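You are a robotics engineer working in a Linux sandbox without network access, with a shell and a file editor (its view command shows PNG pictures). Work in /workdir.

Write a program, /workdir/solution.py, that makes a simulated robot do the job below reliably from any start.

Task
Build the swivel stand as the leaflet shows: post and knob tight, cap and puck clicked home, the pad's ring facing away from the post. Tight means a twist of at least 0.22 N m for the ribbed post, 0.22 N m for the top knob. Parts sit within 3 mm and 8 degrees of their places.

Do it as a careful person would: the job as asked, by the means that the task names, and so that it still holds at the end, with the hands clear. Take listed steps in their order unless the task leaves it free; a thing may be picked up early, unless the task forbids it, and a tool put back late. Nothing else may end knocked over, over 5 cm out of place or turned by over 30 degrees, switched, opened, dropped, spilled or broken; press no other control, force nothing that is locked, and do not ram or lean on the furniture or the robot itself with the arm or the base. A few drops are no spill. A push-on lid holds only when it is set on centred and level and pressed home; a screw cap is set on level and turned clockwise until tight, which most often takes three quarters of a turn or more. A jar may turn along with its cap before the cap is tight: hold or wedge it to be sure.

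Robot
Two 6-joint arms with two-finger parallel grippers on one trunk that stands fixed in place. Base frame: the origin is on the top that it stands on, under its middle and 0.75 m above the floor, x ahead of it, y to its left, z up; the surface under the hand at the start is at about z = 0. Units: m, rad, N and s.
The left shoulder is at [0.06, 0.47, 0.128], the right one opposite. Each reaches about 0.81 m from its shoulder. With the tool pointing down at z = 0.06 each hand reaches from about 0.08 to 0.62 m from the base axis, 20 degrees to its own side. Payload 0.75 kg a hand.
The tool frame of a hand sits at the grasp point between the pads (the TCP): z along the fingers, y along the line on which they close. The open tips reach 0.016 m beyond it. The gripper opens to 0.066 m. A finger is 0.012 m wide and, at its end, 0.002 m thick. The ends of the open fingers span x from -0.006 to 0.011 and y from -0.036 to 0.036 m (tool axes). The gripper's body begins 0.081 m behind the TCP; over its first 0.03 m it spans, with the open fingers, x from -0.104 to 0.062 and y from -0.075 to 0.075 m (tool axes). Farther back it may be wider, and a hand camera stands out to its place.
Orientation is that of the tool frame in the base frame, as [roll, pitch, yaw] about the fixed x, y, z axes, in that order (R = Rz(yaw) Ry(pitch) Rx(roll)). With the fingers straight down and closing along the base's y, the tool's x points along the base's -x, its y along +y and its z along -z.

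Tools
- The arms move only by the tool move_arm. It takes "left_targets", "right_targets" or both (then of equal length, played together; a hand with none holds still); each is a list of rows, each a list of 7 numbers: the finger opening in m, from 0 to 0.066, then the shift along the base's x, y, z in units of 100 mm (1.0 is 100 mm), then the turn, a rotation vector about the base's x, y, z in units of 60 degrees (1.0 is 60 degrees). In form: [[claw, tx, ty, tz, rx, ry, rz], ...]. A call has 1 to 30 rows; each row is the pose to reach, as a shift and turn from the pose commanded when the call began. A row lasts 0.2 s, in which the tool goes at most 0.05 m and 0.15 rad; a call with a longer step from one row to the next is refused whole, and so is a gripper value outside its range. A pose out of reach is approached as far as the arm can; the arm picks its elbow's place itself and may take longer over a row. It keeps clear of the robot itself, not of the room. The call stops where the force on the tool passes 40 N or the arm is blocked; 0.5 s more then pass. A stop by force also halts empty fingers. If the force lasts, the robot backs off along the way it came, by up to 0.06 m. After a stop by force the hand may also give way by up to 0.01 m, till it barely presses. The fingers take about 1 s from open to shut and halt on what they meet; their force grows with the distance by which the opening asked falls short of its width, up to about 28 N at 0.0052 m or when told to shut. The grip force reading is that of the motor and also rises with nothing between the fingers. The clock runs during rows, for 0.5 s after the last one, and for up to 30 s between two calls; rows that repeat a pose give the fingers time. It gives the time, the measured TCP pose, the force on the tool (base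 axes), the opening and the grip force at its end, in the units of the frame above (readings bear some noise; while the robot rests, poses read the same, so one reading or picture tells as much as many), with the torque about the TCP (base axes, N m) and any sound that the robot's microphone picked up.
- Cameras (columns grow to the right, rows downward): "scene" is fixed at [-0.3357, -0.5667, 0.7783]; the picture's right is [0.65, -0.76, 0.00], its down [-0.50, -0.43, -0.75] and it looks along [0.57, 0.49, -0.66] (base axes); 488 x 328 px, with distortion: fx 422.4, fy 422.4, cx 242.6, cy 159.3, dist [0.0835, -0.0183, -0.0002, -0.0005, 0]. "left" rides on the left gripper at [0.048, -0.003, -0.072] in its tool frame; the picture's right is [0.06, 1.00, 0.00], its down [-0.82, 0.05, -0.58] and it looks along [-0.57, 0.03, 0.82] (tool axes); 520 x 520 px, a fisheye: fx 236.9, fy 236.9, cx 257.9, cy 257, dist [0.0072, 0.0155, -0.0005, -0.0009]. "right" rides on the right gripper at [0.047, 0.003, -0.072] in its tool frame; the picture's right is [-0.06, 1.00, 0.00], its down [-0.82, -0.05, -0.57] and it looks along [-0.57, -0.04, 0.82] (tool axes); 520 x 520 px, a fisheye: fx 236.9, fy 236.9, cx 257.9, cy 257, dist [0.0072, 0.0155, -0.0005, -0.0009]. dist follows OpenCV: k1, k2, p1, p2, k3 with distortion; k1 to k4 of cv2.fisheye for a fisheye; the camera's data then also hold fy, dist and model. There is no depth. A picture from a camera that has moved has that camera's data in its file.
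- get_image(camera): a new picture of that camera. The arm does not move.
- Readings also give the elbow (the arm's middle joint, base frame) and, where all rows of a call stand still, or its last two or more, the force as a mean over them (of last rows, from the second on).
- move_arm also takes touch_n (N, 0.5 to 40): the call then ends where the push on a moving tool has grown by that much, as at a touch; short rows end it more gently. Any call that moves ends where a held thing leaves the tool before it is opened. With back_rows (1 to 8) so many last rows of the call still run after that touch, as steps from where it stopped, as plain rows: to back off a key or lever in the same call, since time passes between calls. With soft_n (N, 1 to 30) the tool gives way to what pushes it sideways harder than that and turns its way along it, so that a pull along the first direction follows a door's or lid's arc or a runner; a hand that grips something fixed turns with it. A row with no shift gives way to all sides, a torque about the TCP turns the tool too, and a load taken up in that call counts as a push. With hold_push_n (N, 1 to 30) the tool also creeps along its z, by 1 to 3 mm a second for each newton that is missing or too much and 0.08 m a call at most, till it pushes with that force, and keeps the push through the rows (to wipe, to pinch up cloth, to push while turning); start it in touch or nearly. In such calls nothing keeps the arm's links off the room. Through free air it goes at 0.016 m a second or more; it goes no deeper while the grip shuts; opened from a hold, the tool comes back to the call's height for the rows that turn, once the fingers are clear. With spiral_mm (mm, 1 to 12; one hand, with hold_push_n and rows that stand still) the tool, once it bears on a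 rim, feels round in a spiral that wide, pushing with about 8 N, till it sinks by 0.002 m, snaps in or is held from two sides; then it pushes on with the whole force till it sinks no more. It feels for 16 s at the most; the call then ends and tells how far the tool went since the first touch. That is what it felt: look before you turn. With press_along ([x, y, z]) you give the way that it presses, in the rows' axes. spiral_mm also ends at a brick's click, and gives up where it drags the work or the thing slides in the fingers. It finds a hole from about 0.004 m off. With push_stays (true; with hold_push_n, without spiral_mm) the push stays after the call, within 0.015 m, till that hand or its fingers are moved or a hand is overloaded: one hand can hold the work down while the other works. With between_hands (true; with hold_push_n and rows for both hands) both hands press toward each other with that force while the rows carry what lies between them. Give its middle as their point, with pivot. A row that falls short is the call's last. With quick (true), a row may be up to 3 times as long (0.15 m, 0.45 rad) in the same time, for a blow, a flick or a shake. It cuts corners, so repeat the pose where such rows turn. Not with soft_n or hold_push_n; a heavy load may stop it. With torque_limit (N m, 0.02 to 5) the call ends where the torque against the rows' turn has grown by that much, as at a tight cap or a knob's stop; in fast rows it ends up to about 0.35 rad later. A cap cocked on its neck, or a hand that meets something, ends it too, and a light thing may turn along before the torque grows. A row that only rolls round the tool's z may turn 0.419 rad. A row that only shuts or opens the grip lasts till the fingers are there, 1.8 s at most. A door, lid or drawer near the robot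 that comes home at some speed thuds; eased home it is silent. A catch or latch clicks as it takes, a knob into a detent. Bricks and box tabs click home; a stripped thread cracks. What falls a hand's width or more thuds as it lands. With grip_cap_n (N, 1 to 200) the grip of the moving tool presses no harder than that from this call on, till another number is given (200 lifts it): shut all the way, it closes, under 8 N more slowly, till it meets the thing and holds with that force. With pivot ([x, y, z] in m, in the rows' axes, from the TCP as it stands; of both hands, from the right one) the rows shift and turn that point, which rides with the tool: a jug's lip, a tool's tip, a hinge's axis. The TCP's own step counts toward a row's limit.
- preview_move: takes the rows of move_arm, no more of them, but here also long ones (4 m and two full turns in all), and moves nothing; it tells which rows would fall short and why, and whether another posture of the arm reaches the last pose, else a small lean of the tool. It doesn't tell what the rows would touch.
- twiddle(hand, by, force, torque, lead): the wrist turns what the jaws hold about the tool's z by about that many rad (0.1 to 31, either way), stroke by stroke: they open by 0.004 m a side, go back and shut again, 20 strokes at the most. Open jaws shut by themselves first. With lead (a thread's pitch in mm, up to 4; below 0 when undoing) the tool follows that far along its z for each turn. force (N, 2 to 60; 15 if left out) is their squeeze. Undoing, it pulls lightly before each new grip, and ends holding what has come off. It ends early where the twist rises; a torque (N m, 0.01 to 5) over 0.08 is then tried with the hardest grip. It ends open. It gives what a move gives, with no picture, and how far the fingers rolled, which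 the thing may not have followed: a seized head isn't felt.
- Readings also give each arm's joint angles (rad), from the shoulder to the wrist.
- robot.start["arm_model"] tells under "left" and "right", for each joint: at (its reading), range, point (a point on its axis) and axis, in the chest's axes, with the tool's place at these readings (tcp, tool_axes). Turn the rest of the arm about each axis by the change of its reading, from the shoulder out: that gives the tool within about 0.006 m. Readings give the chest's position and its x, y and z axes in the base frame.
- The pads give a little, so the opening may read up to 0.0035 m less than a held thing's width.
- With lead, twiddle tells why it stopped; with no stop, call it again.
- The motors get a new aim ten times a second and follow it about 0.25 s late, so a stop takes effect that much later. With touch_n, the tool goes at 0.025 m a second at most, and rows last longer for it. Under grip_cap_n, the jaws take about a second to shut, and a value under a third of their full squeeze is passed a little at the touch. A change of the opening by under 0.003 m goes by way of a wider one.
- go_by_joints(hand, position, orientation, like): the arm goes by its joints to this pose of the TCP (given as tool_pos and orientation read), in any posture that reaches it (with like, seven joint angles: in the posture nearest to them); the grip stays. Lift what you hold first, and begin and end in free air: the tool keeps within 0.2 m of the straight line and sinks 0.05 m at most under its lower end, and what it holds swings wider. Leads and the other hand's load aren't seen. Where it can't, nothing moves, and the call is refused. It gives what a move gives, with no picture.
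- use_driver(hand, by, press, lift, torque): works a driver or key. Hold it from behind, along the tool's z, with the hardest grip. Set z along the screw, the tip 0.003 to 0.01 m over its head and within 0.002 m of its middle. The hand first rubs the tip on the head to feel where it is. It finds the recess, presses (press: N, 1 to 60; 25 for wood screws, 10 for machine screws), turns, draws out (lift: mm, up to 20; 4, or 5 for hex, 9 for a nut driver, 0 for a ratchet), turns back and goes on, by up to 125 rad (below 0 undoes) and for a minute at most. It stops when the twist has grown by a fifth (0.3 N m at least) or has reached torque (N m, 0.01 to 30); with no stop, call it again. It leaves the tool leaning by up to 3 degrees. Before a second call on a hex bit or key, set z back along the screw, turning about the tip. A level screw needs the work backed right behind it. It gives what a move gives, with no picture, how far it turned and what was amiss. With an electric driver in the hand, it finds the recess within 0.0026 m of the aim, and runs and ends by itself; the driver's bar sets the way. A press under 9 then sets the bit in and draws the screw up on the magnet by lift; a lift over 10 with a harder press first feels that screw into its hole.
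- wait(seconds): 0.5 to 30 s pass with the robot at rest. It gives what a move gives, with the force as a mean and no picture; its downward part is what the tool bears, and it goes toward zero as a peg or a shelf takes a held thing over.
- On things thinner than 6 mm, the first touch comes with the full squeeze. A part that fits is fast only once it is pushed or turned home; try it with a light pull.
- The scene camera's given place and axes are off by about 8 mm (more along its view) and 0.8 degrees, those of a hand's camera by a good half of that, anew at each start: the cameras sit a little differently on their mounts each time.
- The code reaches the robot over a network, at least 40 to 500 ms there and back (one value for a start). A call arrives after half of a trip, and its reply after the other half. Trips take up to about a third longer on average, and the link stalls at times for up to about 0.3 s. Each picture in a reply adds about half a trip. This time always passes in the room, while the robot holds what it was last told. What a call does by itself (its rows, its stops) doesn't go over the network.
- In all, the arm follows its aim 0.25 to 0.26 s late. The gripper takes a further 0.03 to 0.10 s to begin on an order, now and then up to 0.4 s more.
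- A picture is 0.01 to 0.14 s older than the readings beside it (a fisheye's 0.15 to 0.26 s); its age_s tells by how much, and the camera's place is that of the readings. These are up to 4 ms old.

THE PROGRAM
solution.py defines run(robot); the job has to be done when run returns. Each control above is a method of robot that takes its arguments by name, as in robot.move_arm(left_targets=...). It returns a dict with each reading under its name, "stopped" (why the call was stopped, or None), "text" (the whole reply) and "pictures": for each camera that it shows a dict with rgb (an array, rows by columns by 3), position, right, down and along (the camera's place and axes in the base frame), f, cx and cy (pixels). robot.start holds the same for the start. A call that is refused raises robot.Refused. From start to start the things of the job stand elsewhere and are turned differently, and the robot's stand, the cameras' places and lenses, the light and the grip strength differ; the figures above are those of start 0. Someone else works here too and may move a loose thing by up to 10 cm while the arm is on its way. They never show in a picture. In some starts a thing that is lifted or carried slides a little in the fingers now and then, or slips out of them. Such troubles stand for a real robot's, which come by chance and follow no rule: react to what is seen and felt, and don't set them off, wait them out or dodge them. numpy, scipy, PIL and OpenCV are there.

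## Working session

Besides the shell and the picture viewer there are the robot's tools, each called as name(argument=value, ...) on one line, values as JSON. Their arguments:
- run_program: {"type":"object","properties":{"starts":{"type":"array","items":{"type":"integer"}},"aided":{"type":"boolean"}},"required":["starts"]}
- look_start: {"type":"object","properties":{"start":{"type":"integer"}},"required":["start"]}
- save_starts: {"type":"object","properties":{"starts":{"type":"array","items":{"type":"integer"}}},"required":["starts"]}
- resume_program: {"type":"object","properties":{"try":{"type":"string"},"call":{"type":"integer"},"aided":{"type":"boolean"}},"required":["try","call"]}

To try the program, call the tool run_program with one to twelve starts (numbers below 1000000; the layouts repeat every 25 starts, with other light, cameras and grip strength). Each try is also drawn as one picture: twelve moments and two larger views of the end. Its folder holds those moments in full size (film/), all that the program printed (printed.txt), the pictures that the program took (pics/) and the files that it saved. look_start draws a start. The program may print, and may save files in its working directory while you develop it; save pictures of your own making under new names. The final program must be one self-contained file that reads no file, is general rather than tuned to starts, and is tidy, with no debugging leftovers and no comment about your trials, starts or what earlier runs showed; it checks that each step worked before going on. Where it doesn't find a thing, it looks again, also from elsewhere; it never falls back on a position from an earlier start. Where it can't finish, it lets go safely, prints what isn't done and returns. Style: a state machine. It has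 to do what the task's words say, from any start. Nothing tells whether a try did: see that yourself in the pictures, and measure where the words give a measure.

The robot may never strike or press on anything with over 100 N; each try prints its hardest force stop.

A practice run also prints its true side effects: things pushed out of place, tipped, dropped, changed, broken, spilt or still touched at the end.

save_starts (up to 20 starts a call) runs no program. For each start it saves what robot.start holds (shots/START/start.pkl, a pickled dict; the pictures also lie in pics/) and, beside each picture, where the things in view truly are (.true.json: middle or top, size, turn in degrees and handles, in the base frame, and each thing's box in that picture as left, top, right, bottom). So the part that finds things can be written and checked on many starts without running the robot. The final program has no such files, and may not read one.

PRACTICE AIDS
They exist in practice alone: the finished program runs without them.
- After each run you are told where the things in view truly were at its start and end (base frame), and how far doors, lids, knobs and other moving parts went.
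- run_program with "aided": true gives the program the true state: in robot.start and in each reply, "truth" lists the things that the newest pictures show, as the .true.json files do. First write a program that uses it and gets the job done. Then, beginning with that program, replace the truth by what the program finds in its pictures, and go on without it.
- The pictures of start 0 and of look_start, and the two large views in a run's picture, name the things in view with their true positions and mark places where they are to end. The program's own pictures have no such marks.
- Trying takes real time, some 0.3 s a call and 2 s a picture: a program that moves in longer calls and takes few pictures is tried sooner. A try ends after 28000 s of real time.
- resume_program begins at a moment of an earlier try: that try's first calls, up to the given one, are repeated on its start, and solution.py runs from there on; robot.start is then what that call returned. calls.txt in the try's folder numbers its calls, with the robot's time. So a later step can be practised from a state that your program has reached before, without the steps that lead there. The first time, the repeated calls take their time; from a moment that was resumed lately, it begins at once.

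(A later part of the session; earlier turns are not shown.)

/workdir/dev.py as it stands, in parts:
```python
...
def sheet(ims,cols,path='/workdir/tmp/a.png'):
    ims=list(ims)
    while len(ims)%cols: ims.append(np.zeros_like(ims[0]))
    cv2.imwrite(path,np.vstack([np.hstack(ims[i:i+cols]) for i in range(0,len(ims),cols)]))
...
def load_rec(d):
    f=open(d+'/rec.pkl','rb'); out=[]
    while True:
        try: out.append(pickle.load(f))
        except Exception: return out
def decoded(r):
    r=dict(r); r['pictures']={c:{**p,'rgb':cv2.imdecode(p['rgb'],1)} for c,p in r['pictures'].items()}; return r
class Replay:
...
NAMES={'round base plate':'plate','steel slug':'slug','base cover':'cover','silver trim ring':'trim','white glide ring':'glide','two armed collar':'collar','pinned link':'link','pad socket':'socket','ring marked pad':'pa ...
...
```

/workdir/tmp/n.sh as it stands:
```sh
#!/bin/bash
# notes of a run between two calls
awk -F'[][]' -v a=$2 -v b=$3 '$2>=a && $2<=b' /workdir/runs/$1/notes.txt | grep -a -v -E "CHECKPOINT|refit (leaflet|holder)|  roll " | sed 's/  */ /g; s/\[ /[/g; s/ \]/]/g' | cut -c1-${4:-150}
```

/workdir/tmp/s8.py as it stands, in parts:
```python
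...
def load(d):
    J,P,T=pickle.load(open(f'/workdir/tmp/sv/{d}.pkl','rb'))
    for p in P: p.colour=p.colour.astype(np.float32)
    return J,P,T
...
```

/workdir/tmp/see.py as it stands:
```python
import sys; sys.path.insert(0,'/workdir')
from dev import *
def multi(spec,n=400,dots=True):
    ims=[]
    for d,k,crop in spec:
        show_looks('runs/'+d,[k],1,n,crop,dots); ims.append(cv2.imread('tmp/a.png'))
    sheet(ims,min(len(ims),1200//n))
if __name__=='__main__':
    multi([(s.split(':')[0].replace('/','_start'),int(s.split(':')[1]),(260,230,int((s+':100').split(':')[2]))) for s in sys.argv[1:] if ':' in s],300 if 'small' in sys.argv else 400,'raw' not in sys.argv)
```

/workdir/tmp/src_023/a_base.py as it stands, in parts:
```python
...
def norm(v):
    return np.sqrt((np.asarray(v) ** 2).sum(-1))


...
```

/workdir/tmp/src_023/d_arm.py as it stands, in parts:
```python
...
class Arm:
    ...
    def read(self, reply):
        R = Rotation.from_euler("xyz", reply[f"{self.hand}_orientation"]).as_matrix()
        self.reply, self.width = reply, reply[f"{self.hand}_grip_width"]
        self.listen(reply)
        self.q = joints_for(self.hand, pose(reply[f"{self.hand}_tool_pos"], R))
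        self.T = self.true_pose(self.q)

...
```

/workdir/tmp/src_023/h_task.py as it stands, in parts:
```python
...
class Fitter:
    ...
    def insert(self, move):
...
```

```bash
cd /workdir; export OPENBLAS_NUM_THREADS=1; cat > tmp/sl.py <<'E'
import sys; sys.path.insert(0,'/workdir')
from dev import *
for f in sorted(glob.glob(f'runs/{sys.argv[1]}_*/notes.txt')):
    L=open(f,errors='ignore').read().split('\n'); d=os.path.dirname(f); R=None
    for l in L:
        if ' pick ' in l: kind=l.split()[2]; h=l.split()[3]; n0=int(l.split(']')[0][1:])
        if 'SETBACK' in l and 'left the tool' in l:
            R=R or {k:(nm,kw,r) for k,nm,kw,r in load_rec(d)}; n=int(l.split(']')[0][1:]); nm,kw,r=R[n]
            p0=np.array(R[n0][2][h+'_tool_pos']); m=max(k for k in R if k<n and R[k][0]=='move_arm'); p1=np.array(R[m][2][h+'_tool_pos']); p=np.array(r[h+'_tool_pos'])
            T=[t for k in range(n,n+14) if k in R for t in (R[k][2].get('truth') or []) if NAMES.get(t['name'])==kind]
            t=min(T,key=lambda t:norm(np.array(t['centre'][:2])-p[:2]),default=None)
            print(d[5:],kind,'since pick',round(R[m][2]['clock']-R[n0][2]['clock'],1),round(r['clock']-R[n0][2]['clock'],1),'row',l.split('row')[1].split()[0],'of',len(kw[h+'_targets']),'from',((p1-p0)*1e3).round(),'to',((p-p0)*1e3).round(),'w',r[h+'_grip_width'],'heard',r.get('heard'),'lies',t and ((np.array(t['centre'])-p0*[1,1,0])*1e3).round(),t and t['tilt'])
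E
python tmp/sl.py '0[12]*'
```

```text
021_start1 cover since pick 0.0 2.5 row 7 of 7 from [0. 0. 0.] to [ 0.  0. 25.] w 0.0 heard None lies [-6.  1. 17.] 0
021_start1 collar since pick 0.0 2.6 row 8 of 8 from [0. 0. 0.] to [ 1.  1. 45.] w 0.0 heard None lies [-9. 13. 17.] 0
021_start1 collar since pick 2.4 5.6 row 8 of 30 from [-1. -1. 40.] to [ -8.  13. 140.] w 0.0 heard None lies [21. -3. 17.] 0
021_start1 knob since pick 8.4 10.3 row 1 of 1 from [-1.  3. -3.] to [ 1.  4. -1.] w 0.0 heard None lies [  4.  -2. 131.] 0
021_start1 knob since pick 14.0 15.8 row 4 of 4 from [ 7.  0. -4.] to [ 5.  3. -2.] w 0.0 heard None lies [  7. -11. 131.] 0
021_start3 collar since pick 0.0 2.4 row 8 of 8 from [0. 0. 0.] to [ 1.  1. 43.] w 0.0 heard None lies [-5. -6. 17.] 0
021_start6 link since pick 2.7 6.1 row 9 of 26 from [-3. -1. 37.] to [-10.  23.  56.] w 0.0 heard None lies [34.  9. 14.] 0
021_start6 pad since pick 0.0 3.0 row 8 of 8 from [0. 0. 0.] to [-0.  0. 34.] w 0.0 heard None lies [ 0. -4. 69.] 0
022_start110 cover since pick 2.1 4.8 row 9 of 13 from [ 1. -2. 25.] to [  54. -194.   66.] w 0.0 heard None lies [ -6. -49.  40.] 0
022_start114 collar since pick 0.0 2.4 row 8 of 8 from [0. 0. 0.] to [-0.  1. 40.] w 0.0 heard None lies [ 1. 18. 17.] 0
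023_start119 slug since pick 2.4 5.6 row 9 of 17 from [ 0. -1. 20.] to [-29. -65.  74.] w 0.0 heard None lies [-28. -14.  14.] 90
023_start120 plate since pick 0.0 2.5 row 9 of 9 from [0. 0. 0.] to [ 2.  1. 47.] w 0.0 heard None lies [ 0.  6. 30.] 0
023_start120 slug since pick 20.7 21.4 row 1 of 5 from [ 65. -46.  15.] to [ 65. -46.  15.] w 0.0 heard None lies [ 67. -35.  15.] 0
023_start120 cap since pick 2.2 4.7 row 8 of 10 from [ 1.  1. 25.] to [ 69. -84.  21.] w 0.0 heard None lies None None
```

```bash
cd /workdir; tmp/n.sh 023_start118 822 900 130 | grep -v refit; echo; tmp/n.sh 023_start101 1180 1250 130| grep -v refit
```

```text
[823] watch [-175.85 134.14 154.87] [1.47 -0.13 1.83 -0.3 1.18 2.47]
[825] look 0.783 0.807 [-0.15 -1.24 32.82] err [-0. 3.2 1.5] tilt 0.4/1
[829] look 0.631 0.838 [0.57 0.42 13.11] err [0.7 3. 0.9] tilt 0.7/1
[834] peck [0.26 -0.59 9.18] [0.19 0.34 6.39] entry 8.0 F [-0.6, -3.4, 2.9]
[836] look 0.733 0.854 [0.1 0.24 6.37] err [0.3 2.8 3.1] tilt 0.9/2
[843] peck [1.17 0.99 9.28] [1.45 1.57 7.88] entry 8.0 F [-0.4, -0.8, 5.3]
[845] look 0.668 0.852 [1.24 1.59 7.97] err [0.6 3.3 1.7] tilt 1.0/1
[849] peck [1.08 0.74 8.96] [0.86 0.82 7.46] entry 8.0 F [-1.0, -1.0, 4.1]
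[851] look 0.713 0.864 [0.99 0.71 7.33] err [0.3 3.5 1.2] tilt 1.2/1
[854] peck [0.45 -0.01 8.93] [0.37 -0.24 4.71] entry 8.0 F [-1.4, -3.2, 0.5]
[856] look 0.906 0.871 [0.16 -0.13 4.93] err [0.5 2.6 1.7] tilt 1.1/1
[857] TEXT heard: snap
[857] down [0.23 0.1 0.57] F [0.4, 1.2, 12.0]
[862] seen 0.849 [-0.1 -0.01 -0.07 -2.12 0.02 0.03] ([0.273, -0.052, 0.127], [0.121, 0.133], 66.0, 0)
[868] pick socket right lean 0.0 width 0.031 off [-0.64 1.96 0.26 -3.38 -5.18 7.18]
[870] in hand 0.911 [-0.27 -0.02 0.2 -3.42 1.99 -1.16]
[870] SETBACK the socket can't be brought to its place as it is held
[874] SETBACK the socket can't be brought to its place as it is held
[878] SETBACK the socket can't be brought to its place as it is held
[889] search []
[889] set down err [5.6 2. 0.] tilt 0.0/0
[891] search [('plate', 0.91)]
[896] pick socket right lean 0.0 width 0.031 off [-0.22 1.21 0.19 -1.46 -2.56 8.18]
[898] in hand 0.932 [-0.62 -0.02 0.08 -0.17 0.57 1.]
[900] watch [3.23 253.7 92.35] [0.81 -0.26 2.18 0.71 0.83 -0.1]

[1181] pick cradle right lean 20.0 width 0.035 off [1.94 0.75 2.76 -0.76 1.02 3.34]
[1183] in hand 0.774 [1.68 -0.12 2.64 2.46 3.36 -1.8]
[1185] watch [-50.38 219.83 82.08] [0.59 -0.21 2.28 0.75 0.74 0.27]
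[1187] look 0.942 0.775 [-0.78 -0.29 52.93] err [1.1 3.5 -0.1] tilt 0.1/0
[1190] look 0.851 0.849 [0.01 -1. 17.38] err [0.9 2.8 0.3] tilt 0.6/0
[1194] peck [-0.79 -0.35 15.61] [-0.79 -0.48 12.24] entry 13.0 F [-2.4, -6.3, 1.8]
[1196] look 0.89 0.902 [-0.65 -0.51 12.31] err [1.2 2.3 0.2] tilt 0.4/1
[1200] peck [-1.16 0.15 14.14] [-0.81 1.32 12.87] entry 13.0 F [-0.8, -2.4, 1.4]
[1202] look 0.909 0.89 [-0.86 1.47 12.93] err [1. 3.2 -0.2] tilt 0.6/0
[1207] peck [-0.55 0.55 16.91] [-0.28 0.59 9.92] entry 13.0 F [0.8, 0.0, 1.8]
[1209] look 0.934 0.898 [-0.17 0.22 9.85] err [1.6 3. -0.3] tilt 0.5/1
[1210] down [0.19 0.45 -0.42] F [2.8, 2.5, 9.1]
[1215] seen 0.936 [-0.11 0.03 -0.61 9.27 -0.01 0.01] ([0.296, 0.016, 0.118], [0.105, 0.13], 151.0, 0)
[1221] pick link right lean 0.0 width 0.017 off [-1.22 -0.91 -0.59 5.97 -10.73 -2.98]
[1223] in hand 0.615 [-1.41 -0.51 -0.47 -2.24 -12.02 -8.09]
[1230] set down err [8.8 1.6 0.] tilt 0.0/0
[1235] pick link right lean 0.0 width 0.02 off [0.15 -0.99 0.73 0.24 -0.38 -1.52]
[1237] in hand 0.704 [0.8 -0.14 0.29 7.94 18.37 8.75]
[1239] watch [22.3 195.33 137.66] [0.69 0.17 1.62 0.67 1.09 0.27]
[1241] look 0.776 0.805 [-0.91 0.61 45.38] err [-5.6 3.9 1.] tilt 1.3/2
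[1245] look 0.721 0.823 [0.05 -0.27 29.46] err [-4.6 4. -0.] tilt 0.9/0
[1247] peck [-0.15 0.52 28.57] [-0.52 -0.02 23.58] entry 24.0 F [-2.6, -5.7, 4.6]
[1249] look 0.707 0.824 [-0.48 0.12 23.65] err [-5.2 4.4 0.1] tilt 0.4/1
```

```bash
cd /workdir; export OPENBLAS_NUM_THREADS=1; tmp/n.sh 023_start101 1250 1335 130| grep -v refit | grep -v "^\[12[6-8]"; python tmp/see.py 023/101:1244:110 023/101:1245:70 023/101:1312:70 023/101:1248:110 023/101:1249:70 023/101:1311:110
```

```text
[1252] peck [-0.56 0.4 27.7] [-0.51 0.08 23.52] entry 24.0 F [-3.5, -6.6, 5.0]
[1254] look 0.632 0.83 [-0.54 0. 23.8] err [-5.3 3.2 1.2] tilt 0.7/1
[1257] peck [0.03 0.26 27.7] [-0.4 0.49 24.06] entry 24.0 F [-2.9, -4.8, 4.4]
[1259] look 0.706 0.798 [-0.57 0.28 23.79] err [-5.2 3.6 0.2] tilt 0.6/1
[1290] peck [-0.13 -1.36 26.79] [-0.31 -1.07 23.71] entry 24.0 F [0.7, 2.5, 7.6]
[1292] look 0.734 0.801 [-0.28 -1.42 23.49] err [-5.5 4.2 0.8] tilt 0.2/1
[1296] peck [1.63 1.35 28.06] [0.55 0.99 23.35] entry 24.0 F [-3.4, -3.8, 4.2]
[1298] look 0.664 0.794 [0.43 0.97 23.57] err [-4.9 4.5 -0.1] tilt 0.3/1
[1302] peck [-0.98 1.88 27.28] [-1.13 2.15 23.73] entry 24.0 F [-1.4, -4.1, 5.9]
[1304] look 0.704 0.81 [-0.96 2.11 23.71] err [-5.3 4.7 1.1] tilt 0.6/1
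[1304] SETBACK the link does not go on
[1311] watch [21.95 195.37 137.66] [0.69 0.15 1.62 0.68 1.09 0.27]
[1313] look 0.851 0.872 [-1.52 -1.2 49.79] err [-0. 2.6 1.2] tilt 0.1/0
[1316] look 0.758 0.87 [0. 0.44 31.13] err [0.7 3. 1.6] tilt 1.2/1
[1318] peck [-0.48 1.36 25.91] [-1.14 -0.18 18.76] entry 24.0 F [-3.0, -4.9, -0.2]
[1320] look 0.807 0.883 [-1.13 -0.23 18.46] err [0.6 2.3 0.9] tilt 0.5/1
[1323] look 0.81 0.865 [-0.24 -0.29 17.48] err [0.2 2.5 1.] tilt 0.7/0
[1325] peck [-0.37 0.05 17.34] [0.04 -0.69 11.41] entry 15.0 F [-2.0, -4.0, 0.8]
[1327] look 0.781 0.863 [0.21 -0.42 11.67] err [0.6 2.3 1.2] tilt 0.9/1
[1328] down [0.48 0.09 0.1] F [-0.5, 0.8, 6.3]
[1333] seen 0.802 [0.3 -0.29 -0.17 9.59 -19.97 -6.06] ([0.243, -0.052, 0.118], [0.101, 0.134], -13.0, 3)
```

View /workdir/tmp/a.png

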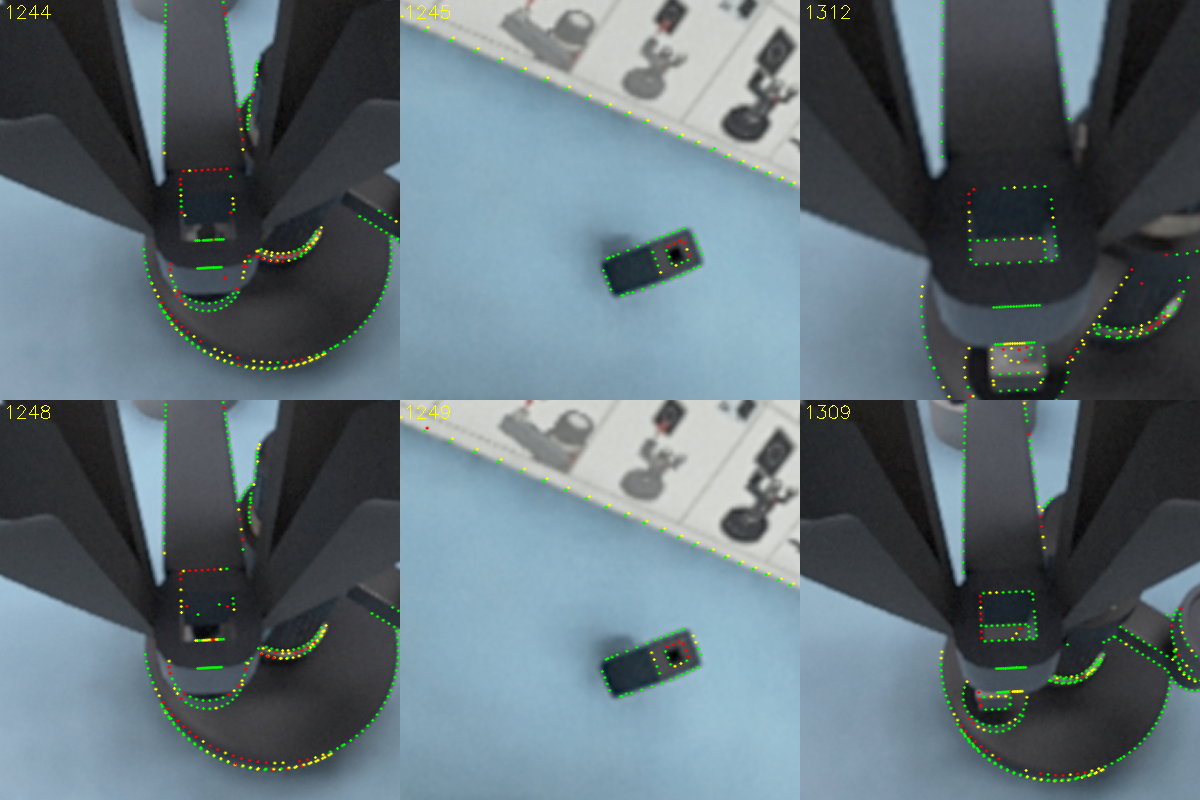

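```bash
cd /workdir; export OPENBLAS_NUM_THREADS=1; tmp/n.sh 023_start118 860 900 130; grep -a -h "refit" runs/023_*/notes.txt | awk '{print $3}' | sort | uniq -c; grep -a "refit collar" runs/023_*/notes.txt | sed 's/  */ /g' | cut -c14-130 | head -40;  python tmp/see.py 023/118:862:260 023/118:865:260 023/118:870:260 023/118:873:260 023/118:889:260 023/118:891:260
```

```text
[862] seen 0.849 [-0.1 -0.01 -0.07 -2.12 0.02 0.03] ([0.273, -0.052, 0.127], [0.121, 0.133], 66.0, 0)
[865] refit collar 0.411 0.555 [0.06 -0.03 0.01 -0.35 1.32 -1541.69]
[865] refit link 0.635 1.0 [-0.09 -0. 4.28 24.63 -108.17 1.44]
[868] pick socket right lean 0.0 width 0.031 off [-0.64 1.96 0.26 -3.38 -5.18 7.18]
[870] refit collar 0.421 0.566 [0.01 -0.12 -0.36 19.31 10.26 -455.1]
[870] in hand 0.911 [-0.27 -0.02 0.2 -3.42 1.99 -1.16]
[870] SETBACK the socket can't be brought to its place as it is held
[874] SETBACK the socket can't be brought to its place as it is held
[878] SETBACK the socket can't be brought to its place as it is held
[889] search []
[889] set down err [5.6 2. 0.] tilt 0.0/0
[891] search [('plate', 0.91)]
[896] pick socket right lean 0.0 width 0.031 off [-0.22 1.21 0.19 -1.46 -2.56 8.18]
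[898] in hand 0.932 [-0.62 -0.02 0.08 -0.17 0.57 1.]
[900] watch [3.23 253.7 92.35] [0.81 -0.26 2.18 0.71 0.83 -0.1]
      1 cap
      9 collar
      4 cover
     11 cradle
      7 glide
      4 knob
     17 link
     14 pad
      2 plate
      1 post
     10 puck
      6 slug
     26 socket
t104/notes.txt:[810] refit collar 0.365 0.817 [ -0.18 0.45 0.11 -1.92 1.55 -97.85]
t118/notes.txt:[476] refit collar 0.06 0.893 [ 0.04 -0.01 -1.26 2.27 -1.54 880.06]
t118/notes.txt:[486] refit collar 0.361 0.817 [ -0.65 0.24 1.66 2.34 3.4 -888.08]
t118/notes.txt:[865] refit collar 0.411 0.555 [ 0.06 -0.03 0.01 -0.35 1.32 -1541.69]
t118/notes.txt:[870] refit collar 0.421 0.566 [ 0.01 -0.12 -0.36 19.31 10.26 -455.1 ]
t120/notes.txt:[132] refit collar 0.631 0.819 [ 1.89 -1.27 0. 0. -0. 10. ]
t120/notes.txt:[164] refit collar 0.487 0.903 [ 0.37 2.89 -0. 0. 0. -2.68]
t120/notes.txt:[178] refit collar 0.455 0.597 [-0.63 -1.5 0. -0. -0. 27.89]
t122/notes.txt:[960] refit collar 0.519 0.744 [-0.08 -0.11 -0.54 -5.22 7.01 -9.64]
```

View /workdir/tmp/a.png

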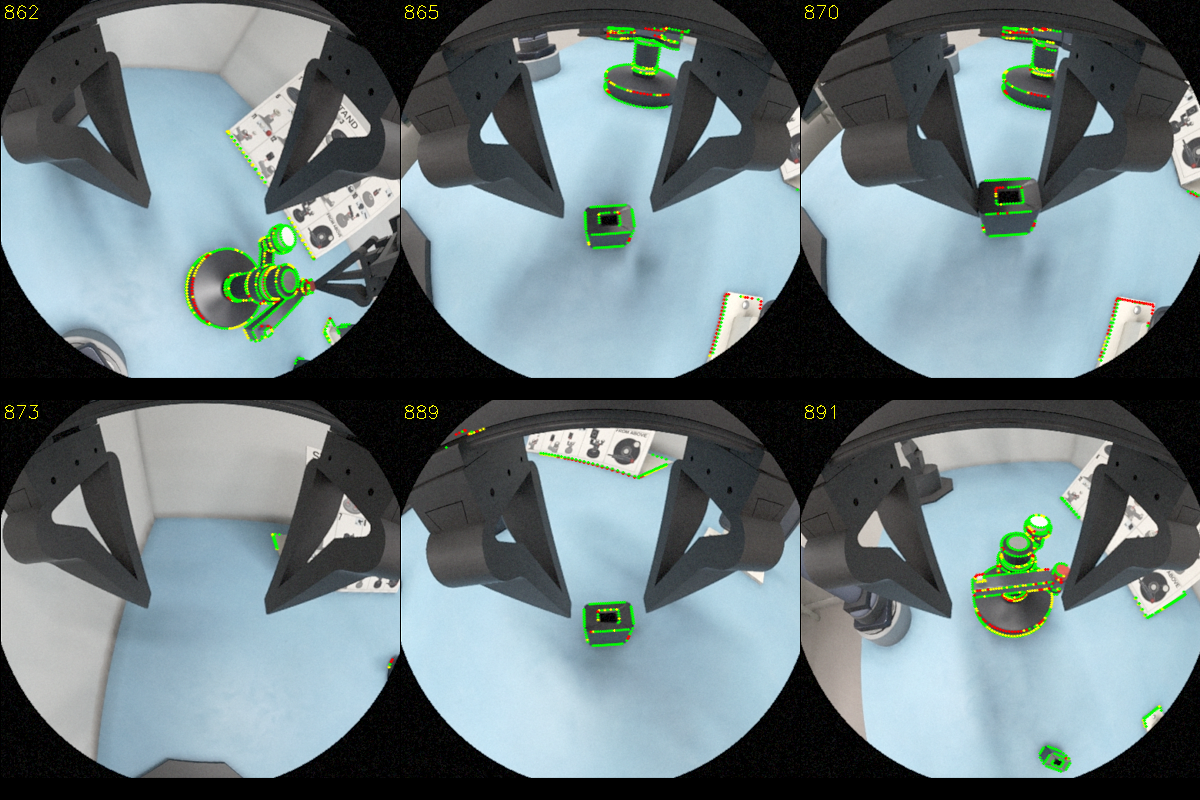

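```bash
cd /workdir; export OPENBLAS_NUM_THREADS=1; tmp/n.sh 023_start118 466 490 130; grep -a -E "refit (link|pad)" runs/023_*/notes.txt | sed 's/  */ /g' | cut -c14-130 | head -40;  python tmp/see.py 023/118:476:260 023/118:486:160 023/104:810:160
```

```text
[467] look 0.862 0.708 [0.07 0.24 21.08] err [-0.8 -2.3 0.1] tilt 0.4/0
[468] down [0.69 0.19 -0.22] F [2.6, 5.5, 8.8]
[473] seen 0.77 [0.01 0.21 -0.54 -3.04 -2.13 2.09] ([0.251, -0.01, 0.112], [0.095, 0.129], -6.0, 0)
[476] refit collar 0.06 0.893 [0.04 -0.01 -1.26 2.27 -1.54 880.06]
[480] pick glide right lean 0.0 width 0.037 off [-1.08 0.62 -0.26 1.79 -10.58 0.91]
[482] in hand 0.842 [-1.33 -0.05 -0.3 5.92 -18.17 0.03]
[484] watch [-24.46 252.53 92.35] [0.6 -0.29 2.31 0.79 0.81 0.26]
[486] refit collar 0.361 0.817 [-0.65 0.24 1.66 2.34 3.4 -888.08]
[486] look 0.841 0.822 [-1.29 0.21 28.95] err [-0.4 1.5 0.9] tilt 0.5/1
[489] look 0.823 0.827 [0.55 -1.7 26.12] err [-0.5 0.7 1.1] tilt 0.4/1
t101/notes.txt:[1040] refit link 0.53 0.821 [-1.48 4.27 0. 0. 0. 1.51]
t101/notes.txt:[1309] refit link 0.414 0.843 [ 5.87 0.27 -1.24 -10.64 -12.62 2.65]
t101/notes.txt:[1493] refit link 0.503 0.752 [ 0.25 -0.09 -0.47 31.76 -5.12 19. ]
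t101/notes.txt:[1505] refit pad 0.507 0.93 [ -0.04 -0.07 0.06 2.36 -5.79 -15.68]
t102/notes.txt:[37] refit link 0.244 0.643 [ 6.22 -0.67 -0. -0. 0. 25.5 ]
t102/notes.txt:[444] refit pad 0.471 0.871 [ 0.08 0.22 -1.14 -3.79 -4.81 6.52]
t102/notes.txt:[581] refit link 0.498 0.871 [-0.94 8.12 0. 0. 0. 35.21]
t102/notes.txt:[779] refit link 0.285 0.855 [ 1.08 -8.7 -0. 0. 0. -31.39]
t102/notes.txt:[830] refit pad 0.457 0.886 [ 0.02 -0.39 -0.96 36.99 1.3 0.9 ]
t103/notes.txt:[422] refit link 0.45 0.589 [ 1.54 0.19 -0. 0. 0. 15.87]
t118/notes.txt:[749] refit pad 0.137 1.0 [ -0.02 -0.01 -3.23 -41.91 19.77 0.48]
t118/notes.txt:[865] refit link 0.635 1.0 [ -0.09 -0. 4.28 24.63 -108.17 1.44]
t118/notes.txt:[937] refit pad 0.585 0.888 [ 1.77 0.35 -1.93 -1.07 48.61 1.21]
t118/notes.txt:[975] refit pad 0.849 0.986 [ -0.15 0.8 -0.27 26.11 -27.73 -10.73]
t118/notes.txt:[983] refit pad 0.274 0.951 [ 0.07 0.01 0.06 -15.42 10.17 2.4 ]
t121/notes.txt:[248] refit pad 0.465 0.882 [ 0.04 -0.08 1.76 45.84 7.87 0.78]
t121/notes.txt:[849] refit link 0.368 0.548 [-2.37 5.44 0. -0. 0. 22.08]
t121/notes.txt:[1129] refit pad 0.5 1.0 [ 0.15 -0. 0.27 122.06 -2.54 -1.52]
t121/notes.txt:[1139] refit pad 0.411 0.871 [ -0.02 0.01 -1.06 -126.66 -0.61 -2.88]
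t121/notes.txt:[1239] refit link 0.498 0.818 [ 0.56 0.26 0.96 34.47 -81.29 -2.57]
t121/notes.txt:[1244] refit link 0.487 0.873 [ 0.48 0.2 1.63 24.92 -83.4 -7.17]
t121/notes.txt:[1259] refit link 0.526 0.879 [ 0.5 0.04 1.85 4.43 -77.47 1.69]
t121/notes.txt:[1292] refit link 0.286 0.887 [-0.43 0.14 -2.25 17.7 30.58 -1.99]
t122/notes.txt:[925] refit pad 0.591 0.8 [-0.02 -0.13 -1.5 11.44 -1.63 5.54]
t123/notes.txt:[867] refit pad 0.482 0.767 [-0.03 -0.1 -1.32 3.9 -5.96 -3.55]
t123/notes.txt:[870] refit pad 0.5 0.966 [ 0.6 0.68 -2.12 -35.97 4.95 3.87]
t123/notes.txt:[898] refit pad 0.543 1.0 [-0.2 -0.29 3.48 27.57 6.2 -2.28]
t124/notes.txt:[302] refit link 0.0 0.625 [-7.89 9.7 0. 0. 0. 2.82]
t124/notes.txt:[498] refit link 0.331 0.821 [ 5.94 -10.12 -0. 0. 0. -27.05]
t124/notes.txt:[561] refit link 0.559 0.924 [-0.73 4.17 -0. 0. 0. 11.1 ]
t124/notes.txt:[570] refit link 0.077 0.763 [ 1.1 -1.17 0. 0. 0. 34.57]
```

View /workdir/tmp/a.png

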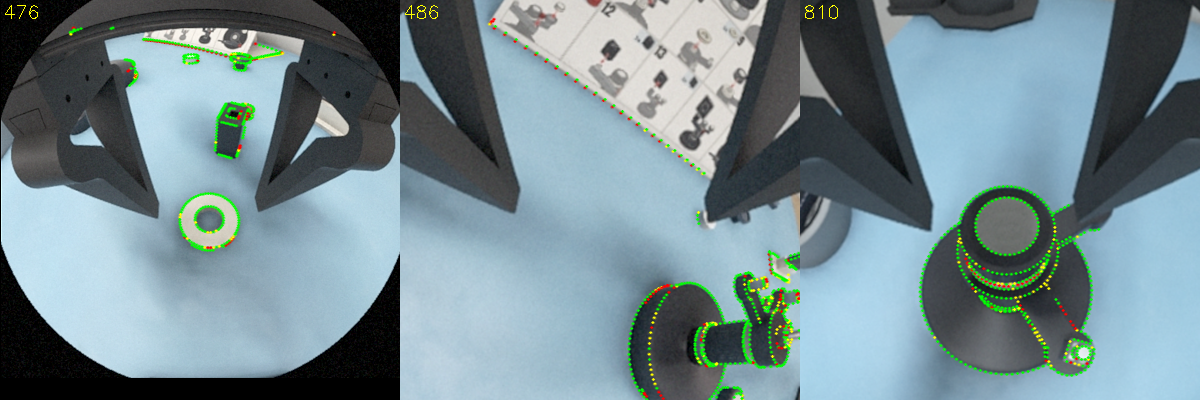

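```bash
cd /workdir; for s in 101 104 118 121 123; do echo "== $s"; grep -a -v -E "refit|CHECKP" runs/023_start$s/notes.txt | grep -a -B4 -A3 "heard: pop" | sed 's/  */ /g; s/\[ /[/g; s/ \]/]/g' | cut -c1-130; done; for s in 100 102 122; do echo "== $s"; grep -a -v -E "refit|CHECKP|watch" runs/023_start$s/notes.txt | grep -a -A30 "pick socket" | grep -a -E "peck|down|seen" | sed 's/  */ /g; s/\[ /[/g; s/ \]/]/g' | cut -c1-130; done
```

```text
== 101
[1405] in hand 0.897 [0.27 0.05 -0.97 -4.29 6.15 -2.05]
[1407] watch [61.86 246.06 92.35] [0.6 -0.01 1.97 0.77 1.1 -0.03]
[1409] look 0.663 0.765 [1.24 1.38 36.11] err [0.4 0.8 -2.1] tilt 1.6/2
[1413] look 0.728 0.797 [-1.23 -0. 18.53] err [-0. 1.2 -1.5] tilt 1.6/2
[1422] TEXT heard: pop
[1422] peck [0.18 -0.38 12.59] [0.43 0.49 7.76] entry 11.0 F [-2.2, -5.3, -0.1]
[1424] look 0.859 0.769 [0.53 -0.35 8.9] err [-0.2 0.9 -3.4] tilt 1.0/1
[1427] look 0.819 0.854 [-0.14 -0.72 1.08] err [-0. 0.4 -3.9] tilt 1.5/1
--
[1467] look 0.844 0.952 [0.58 -2.28 30.33] err [1.4 -1.3 -0.7] tilt 1.8/1
[1470] peck [-0.54 1.19 20.82] [-0.5 0.54 16.21] entry 22.0 F [-3.2, -9.4, -6.5]
[1472] look 0.893 0.931 [-0.18 0.45 16.39] err [1.7 -1.6 -0.6] tilt 0.9/1
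[1476] look 0.812 0.946 [0.76 -0.79 18.08] err [1.6 -0.8 -0.9] tilt 1.5/1
[1482] TEXT heard: pop
[1483] peck [-0.53 0.22 7.96] [-0.5 0.59 7.14] entry 12.0 F [-0.6, -2.6, -1.2]
[1485] look 0.897 0.815 [-0.2 0.65 8.43] err [0.5 -1.2 -1.6] tilt 0.7/1
[1488] look 0.883 0.886 [0.7 -0.09 3.12] err [0.3 -2.5 -1.9] tilt 1.4/1
== 104
[953] in hand 0.886 [-0.21 -0.02 -1.46 0.15 3.18 2.54]
[955] watch [78.86 232.75 172.07] [0.83 -0.06 1.69 0.34 1.32 0.41]
[957] look 0.842 0.773 [-0.5 1.69 38.81] err [0.9 -0.7 -1.1] tilt 0.8/1
[960] look 0.835 0.907 [-1.16 -0.09 16.29] err [0.3 0.1 -1.4] tilt 1.4/2
[968] TEXT heard: pop
[968] peck [0.88 1.21 13.73] [-0.43 -0.14 5.94] entry 11.0 F [-2.1, -6.3, 0.5]
[970] look 0.839 0.745 [-0.29 -0.08 7.33] err [-1.1 -1.1 -6.1] tilt 1.1/1
[973] look 0.831 0.897 [-0.42 -0.75 2.3] err [-0.2 0.2 -4.7] tilt 2.1/2
== 118
[937] look 0.9 0.908 [2.25 -1.82 39.97] err [3.9 -1.9 2.] tilt 3.8/3
[938] watch [196.61 110.49 82.08] [0.7 0.48 1.23 0.69 1.7 2.76]
[940] look 0.827 0.886 [1.68 -1.59 39.32] err [3.5 -1.6 1.3] tilt 3.8/3
[946] look 0.828 0.839 [0.17 -0.15 25.87] err [-0. 0.8 -1.1] tilt 1.0/1
[948] TEXT heard: pop
[948] peck [0.81 3.39 25.46] [0.38 1.29 17.79] entry 22.0 F [-2.3, -8.4, -3.1]
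[950] look 0.842 0.745 [0.81 2.63 18.75] err [-1.6 -1.5 -5.3] tilt 0.4/0
[955] look 0.752 0.9 [-0.44 -0.11 21.38] err [1. 0.7 -0.6] tilt 2.9/3
== 121
[1226] in hand 0.97 [-0.48 0.05 -0.21 -3.21 3.31 -0.98]
[1229] watch [16.9 171.19 120.45] [1.03 -0.12 2.04 0.56 0.77 0.63]
[1231] look 0.676 0.847 [-1.35 -2.07 38.77] err [0.7 -3.3 1.6] tilt 3.3/2
[1235] look 0.665 0.817 [-0.33 -0.19 15.5] err [-0.3 -3.3 2.2] tilt 1.1/6
[1236] TEXT heard: pop
[1237] peck [0.66 0.26 12.79] [0.13 1.27 9.99] entry 11.0 F [-0.5, -4.3, 4.1]
[1239] look 0.67 0.826 [0.55 1.23 16.19] err [-0.3 -2.2 -5.3] tilt 0.8/5
[1242] peck [-0.24 0.92 14.83] [-0.31 2.74 11.66] entry 11.0 F [-1.2, -4.9, 7.4]
== 123
[916] look 0.893 0.825 [0.11 -1.59 27.6] err [1.9 1.4 -0.4] tilt 1.4/1
[920] peck [0.29 -0.79 23.7] [0.5 1.36 19.2] entry 22.0 F [-1.5, -6.7, -3.4]
[922] look 0.927 0.746 [0.67 1.07 19.36] err [2.5 0. 0.4] tilt 1.2/1
[928] look 0.911 0.716 [-0.29 1.58 18.47] err [1.5 1.5 -0.5] tilt 1.5/1
[933] TEXT heard: pop
[933] peck [-0.14 0.62 18.26] [0.06 0.44 7.84] entry 12.0 F [-1.6, -3.0, -1.6]
[935] look 0.931 0.764 [0.2 1.02 8.88] err [0.9 0.1 -0.1] tilt 0.6/1
[936] TEXT heard: snap
== 100
[65] set down err [-1.5 -0.3 0.] tilt 0.0/0
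[82] set down err [-3.4 0.5 0.] tilt 0.0/0
[100] peck [0.48 -1.1 7.24] [-0.07 0.15 1.52] entry 4.5 F [-0.6, -0.1, 0.8]
[102] down [-0. 0.38 1.4] F [-0.6, -0.1, 0.8]
[107] seen 0.854 [0.33 -0.19 0.08 -3.28 15.2 0.11] ([0.175, 0.026, 0.015], [0.008, 0.022], -160.0, 0)
[130] peck [0.17 -0.28 6.3] [-0.19 -0.21 1.61] entry 4.5 F [-1.1, 4.3, 2.7]
[132] down [-0.14 0.3 1.58] F [-1.1, 4.3, 2.7]
[137] seen 0.851 [0.19 -0.18 0.4 -2.4 -9.22 -0.02] ([0.147, -0.02, 0.015], [0.008, 0.022], 73.0, 0)
[163] peck [0.21 -1.22 8.66] [-0.06 -0.36 1.52] entry 4.5 F [-0.9, 3.6, 0.8]
[165] down [0.13 0.33 1.49] F [-0.9, 3.6, 0.8]
[170] seen 0.851 [0.42 -0.02 0.25 1.8 4.97 0.07] ([0.193, -0.047, 0.015], [0.008, 0.022], 74.0, 0)
[852] peck [-0.62 -0.98 12.29] [-0.22 -0.46 8.51] entry 11.0 F [-1.2, -3.8, -0.5]
[857] down [-0.1 -0.33 3.22] F [-0.7, -2.8, 1.0]
[862] seen 0.794 [0.17 -0.16 -0.09 9.6 -0.88 -1.76] ([0.131, -0.03, 0.138], [0.119, 0.156], 162.0, 1)
[888] peck [-0.46 -0.83 23.85] [-0.49 1.01 19.25] entry 22.0 F [0.9, 2.4, 2.8]
[896] peck [-0.73 0.5 14.6] [-0.16 1.14 8.51] entry 12.0 F [-0.9, -1.8, -0.9]
[901] down [-0.03 0.67 3.08] F [-1.3, -5.0, -1.7]
[906] seen 0.93 [0. 0.2 0.53 -1.11 1.53 -3.56] ([0.129, -0.031, 0.196], [0.133, 0.258], -17.0, 1)
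== 102
[895] peck [-0.07 0.76 12.45] [0.01 0.87 7.99] entry 11.0 F [-1.0, -2.4, 0.2]
[900] down [0.1 0.08 1.84] F [-0.5, -4.6, -0.8]
[905] seen 0.934 [0.19 0.17 -0.28 -1.31 -1.06 -6.28] ([0.185, -0.042, 0.138], [0.119, 0.156], 173.0, 1)
== 122
[947] peck [-0.66 -1.53 14.57] [-0.64 -1.2 6.66] entry 11.0 F [-0.3, -1.1, -0.1]
[952] down [0.15 -0.71 2.84] F [-0.9, -0.9, 1.0]
[957] seen 0.848 [0.05 -0.11 -0.3 5.1 -0.08 0.38] ([0.211, -0.052, 0.136], [0.117, 0.155], 170.0, 2)
[986] peck [0.79 0.44 26.38] [0.83 1.89 17.99] entry 22.0 F [0.9, 0.2, 2.6]
[997] peck [-0.7 -0.98 13.37] [-0.17 -1.13 8.03] entry 12.0 F [-0.8, -4.1, -1.6]
[1002] down [1.16 -1.23 3.41] F [0.3, 1.3, 2.4]
[1007] seen 0.855 [0.35 0.07 0.61 1.58 -3.35 -5.87] ([0.209, -0.052, 0.195], [0.131, 0.258], -11.0, 3)
```

```bash
cd /workdir; export OPENBLAS_NUM_THREADS=1; cat > tmp/mk.py <<'E'
import sys; sys.path.insert(0,'/workdir')
from dev import *
ims=[]
for s in (118,100,101,102,103,104):
    R=Replay(f'runs/023_start{s}') if 0 else None
    r=decoded(pickle.load(open(f'runs/023_start{s}/rec.pkl','rb'))[3])
    class R: start=r
    for h in HANDS:
        a=Arm(R,h,[]); rgb=r['pictures'][h]['rgb']; px=np.indices((520,520))[::-1].transpose(1,2,0)
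        rays=a.lens.rays(px)@a.mount[:3,:3].T; ang=np.arctan2(-rays[...,0],rays[...,2])/DEG
        im=(255*(rgb[...,::-1]/255.)**.6).astype(np.uint8).copy()
        for t,c in ((76,(0,255,0)),(78,(0,255,255)),(80,(0,0,255))): im[abs(ang-t)<.13]=c
        ims.append(im[360:480,40:480])
sheet(ims,3)
E
python tmp/mk.py
```

```text
(no output)
```

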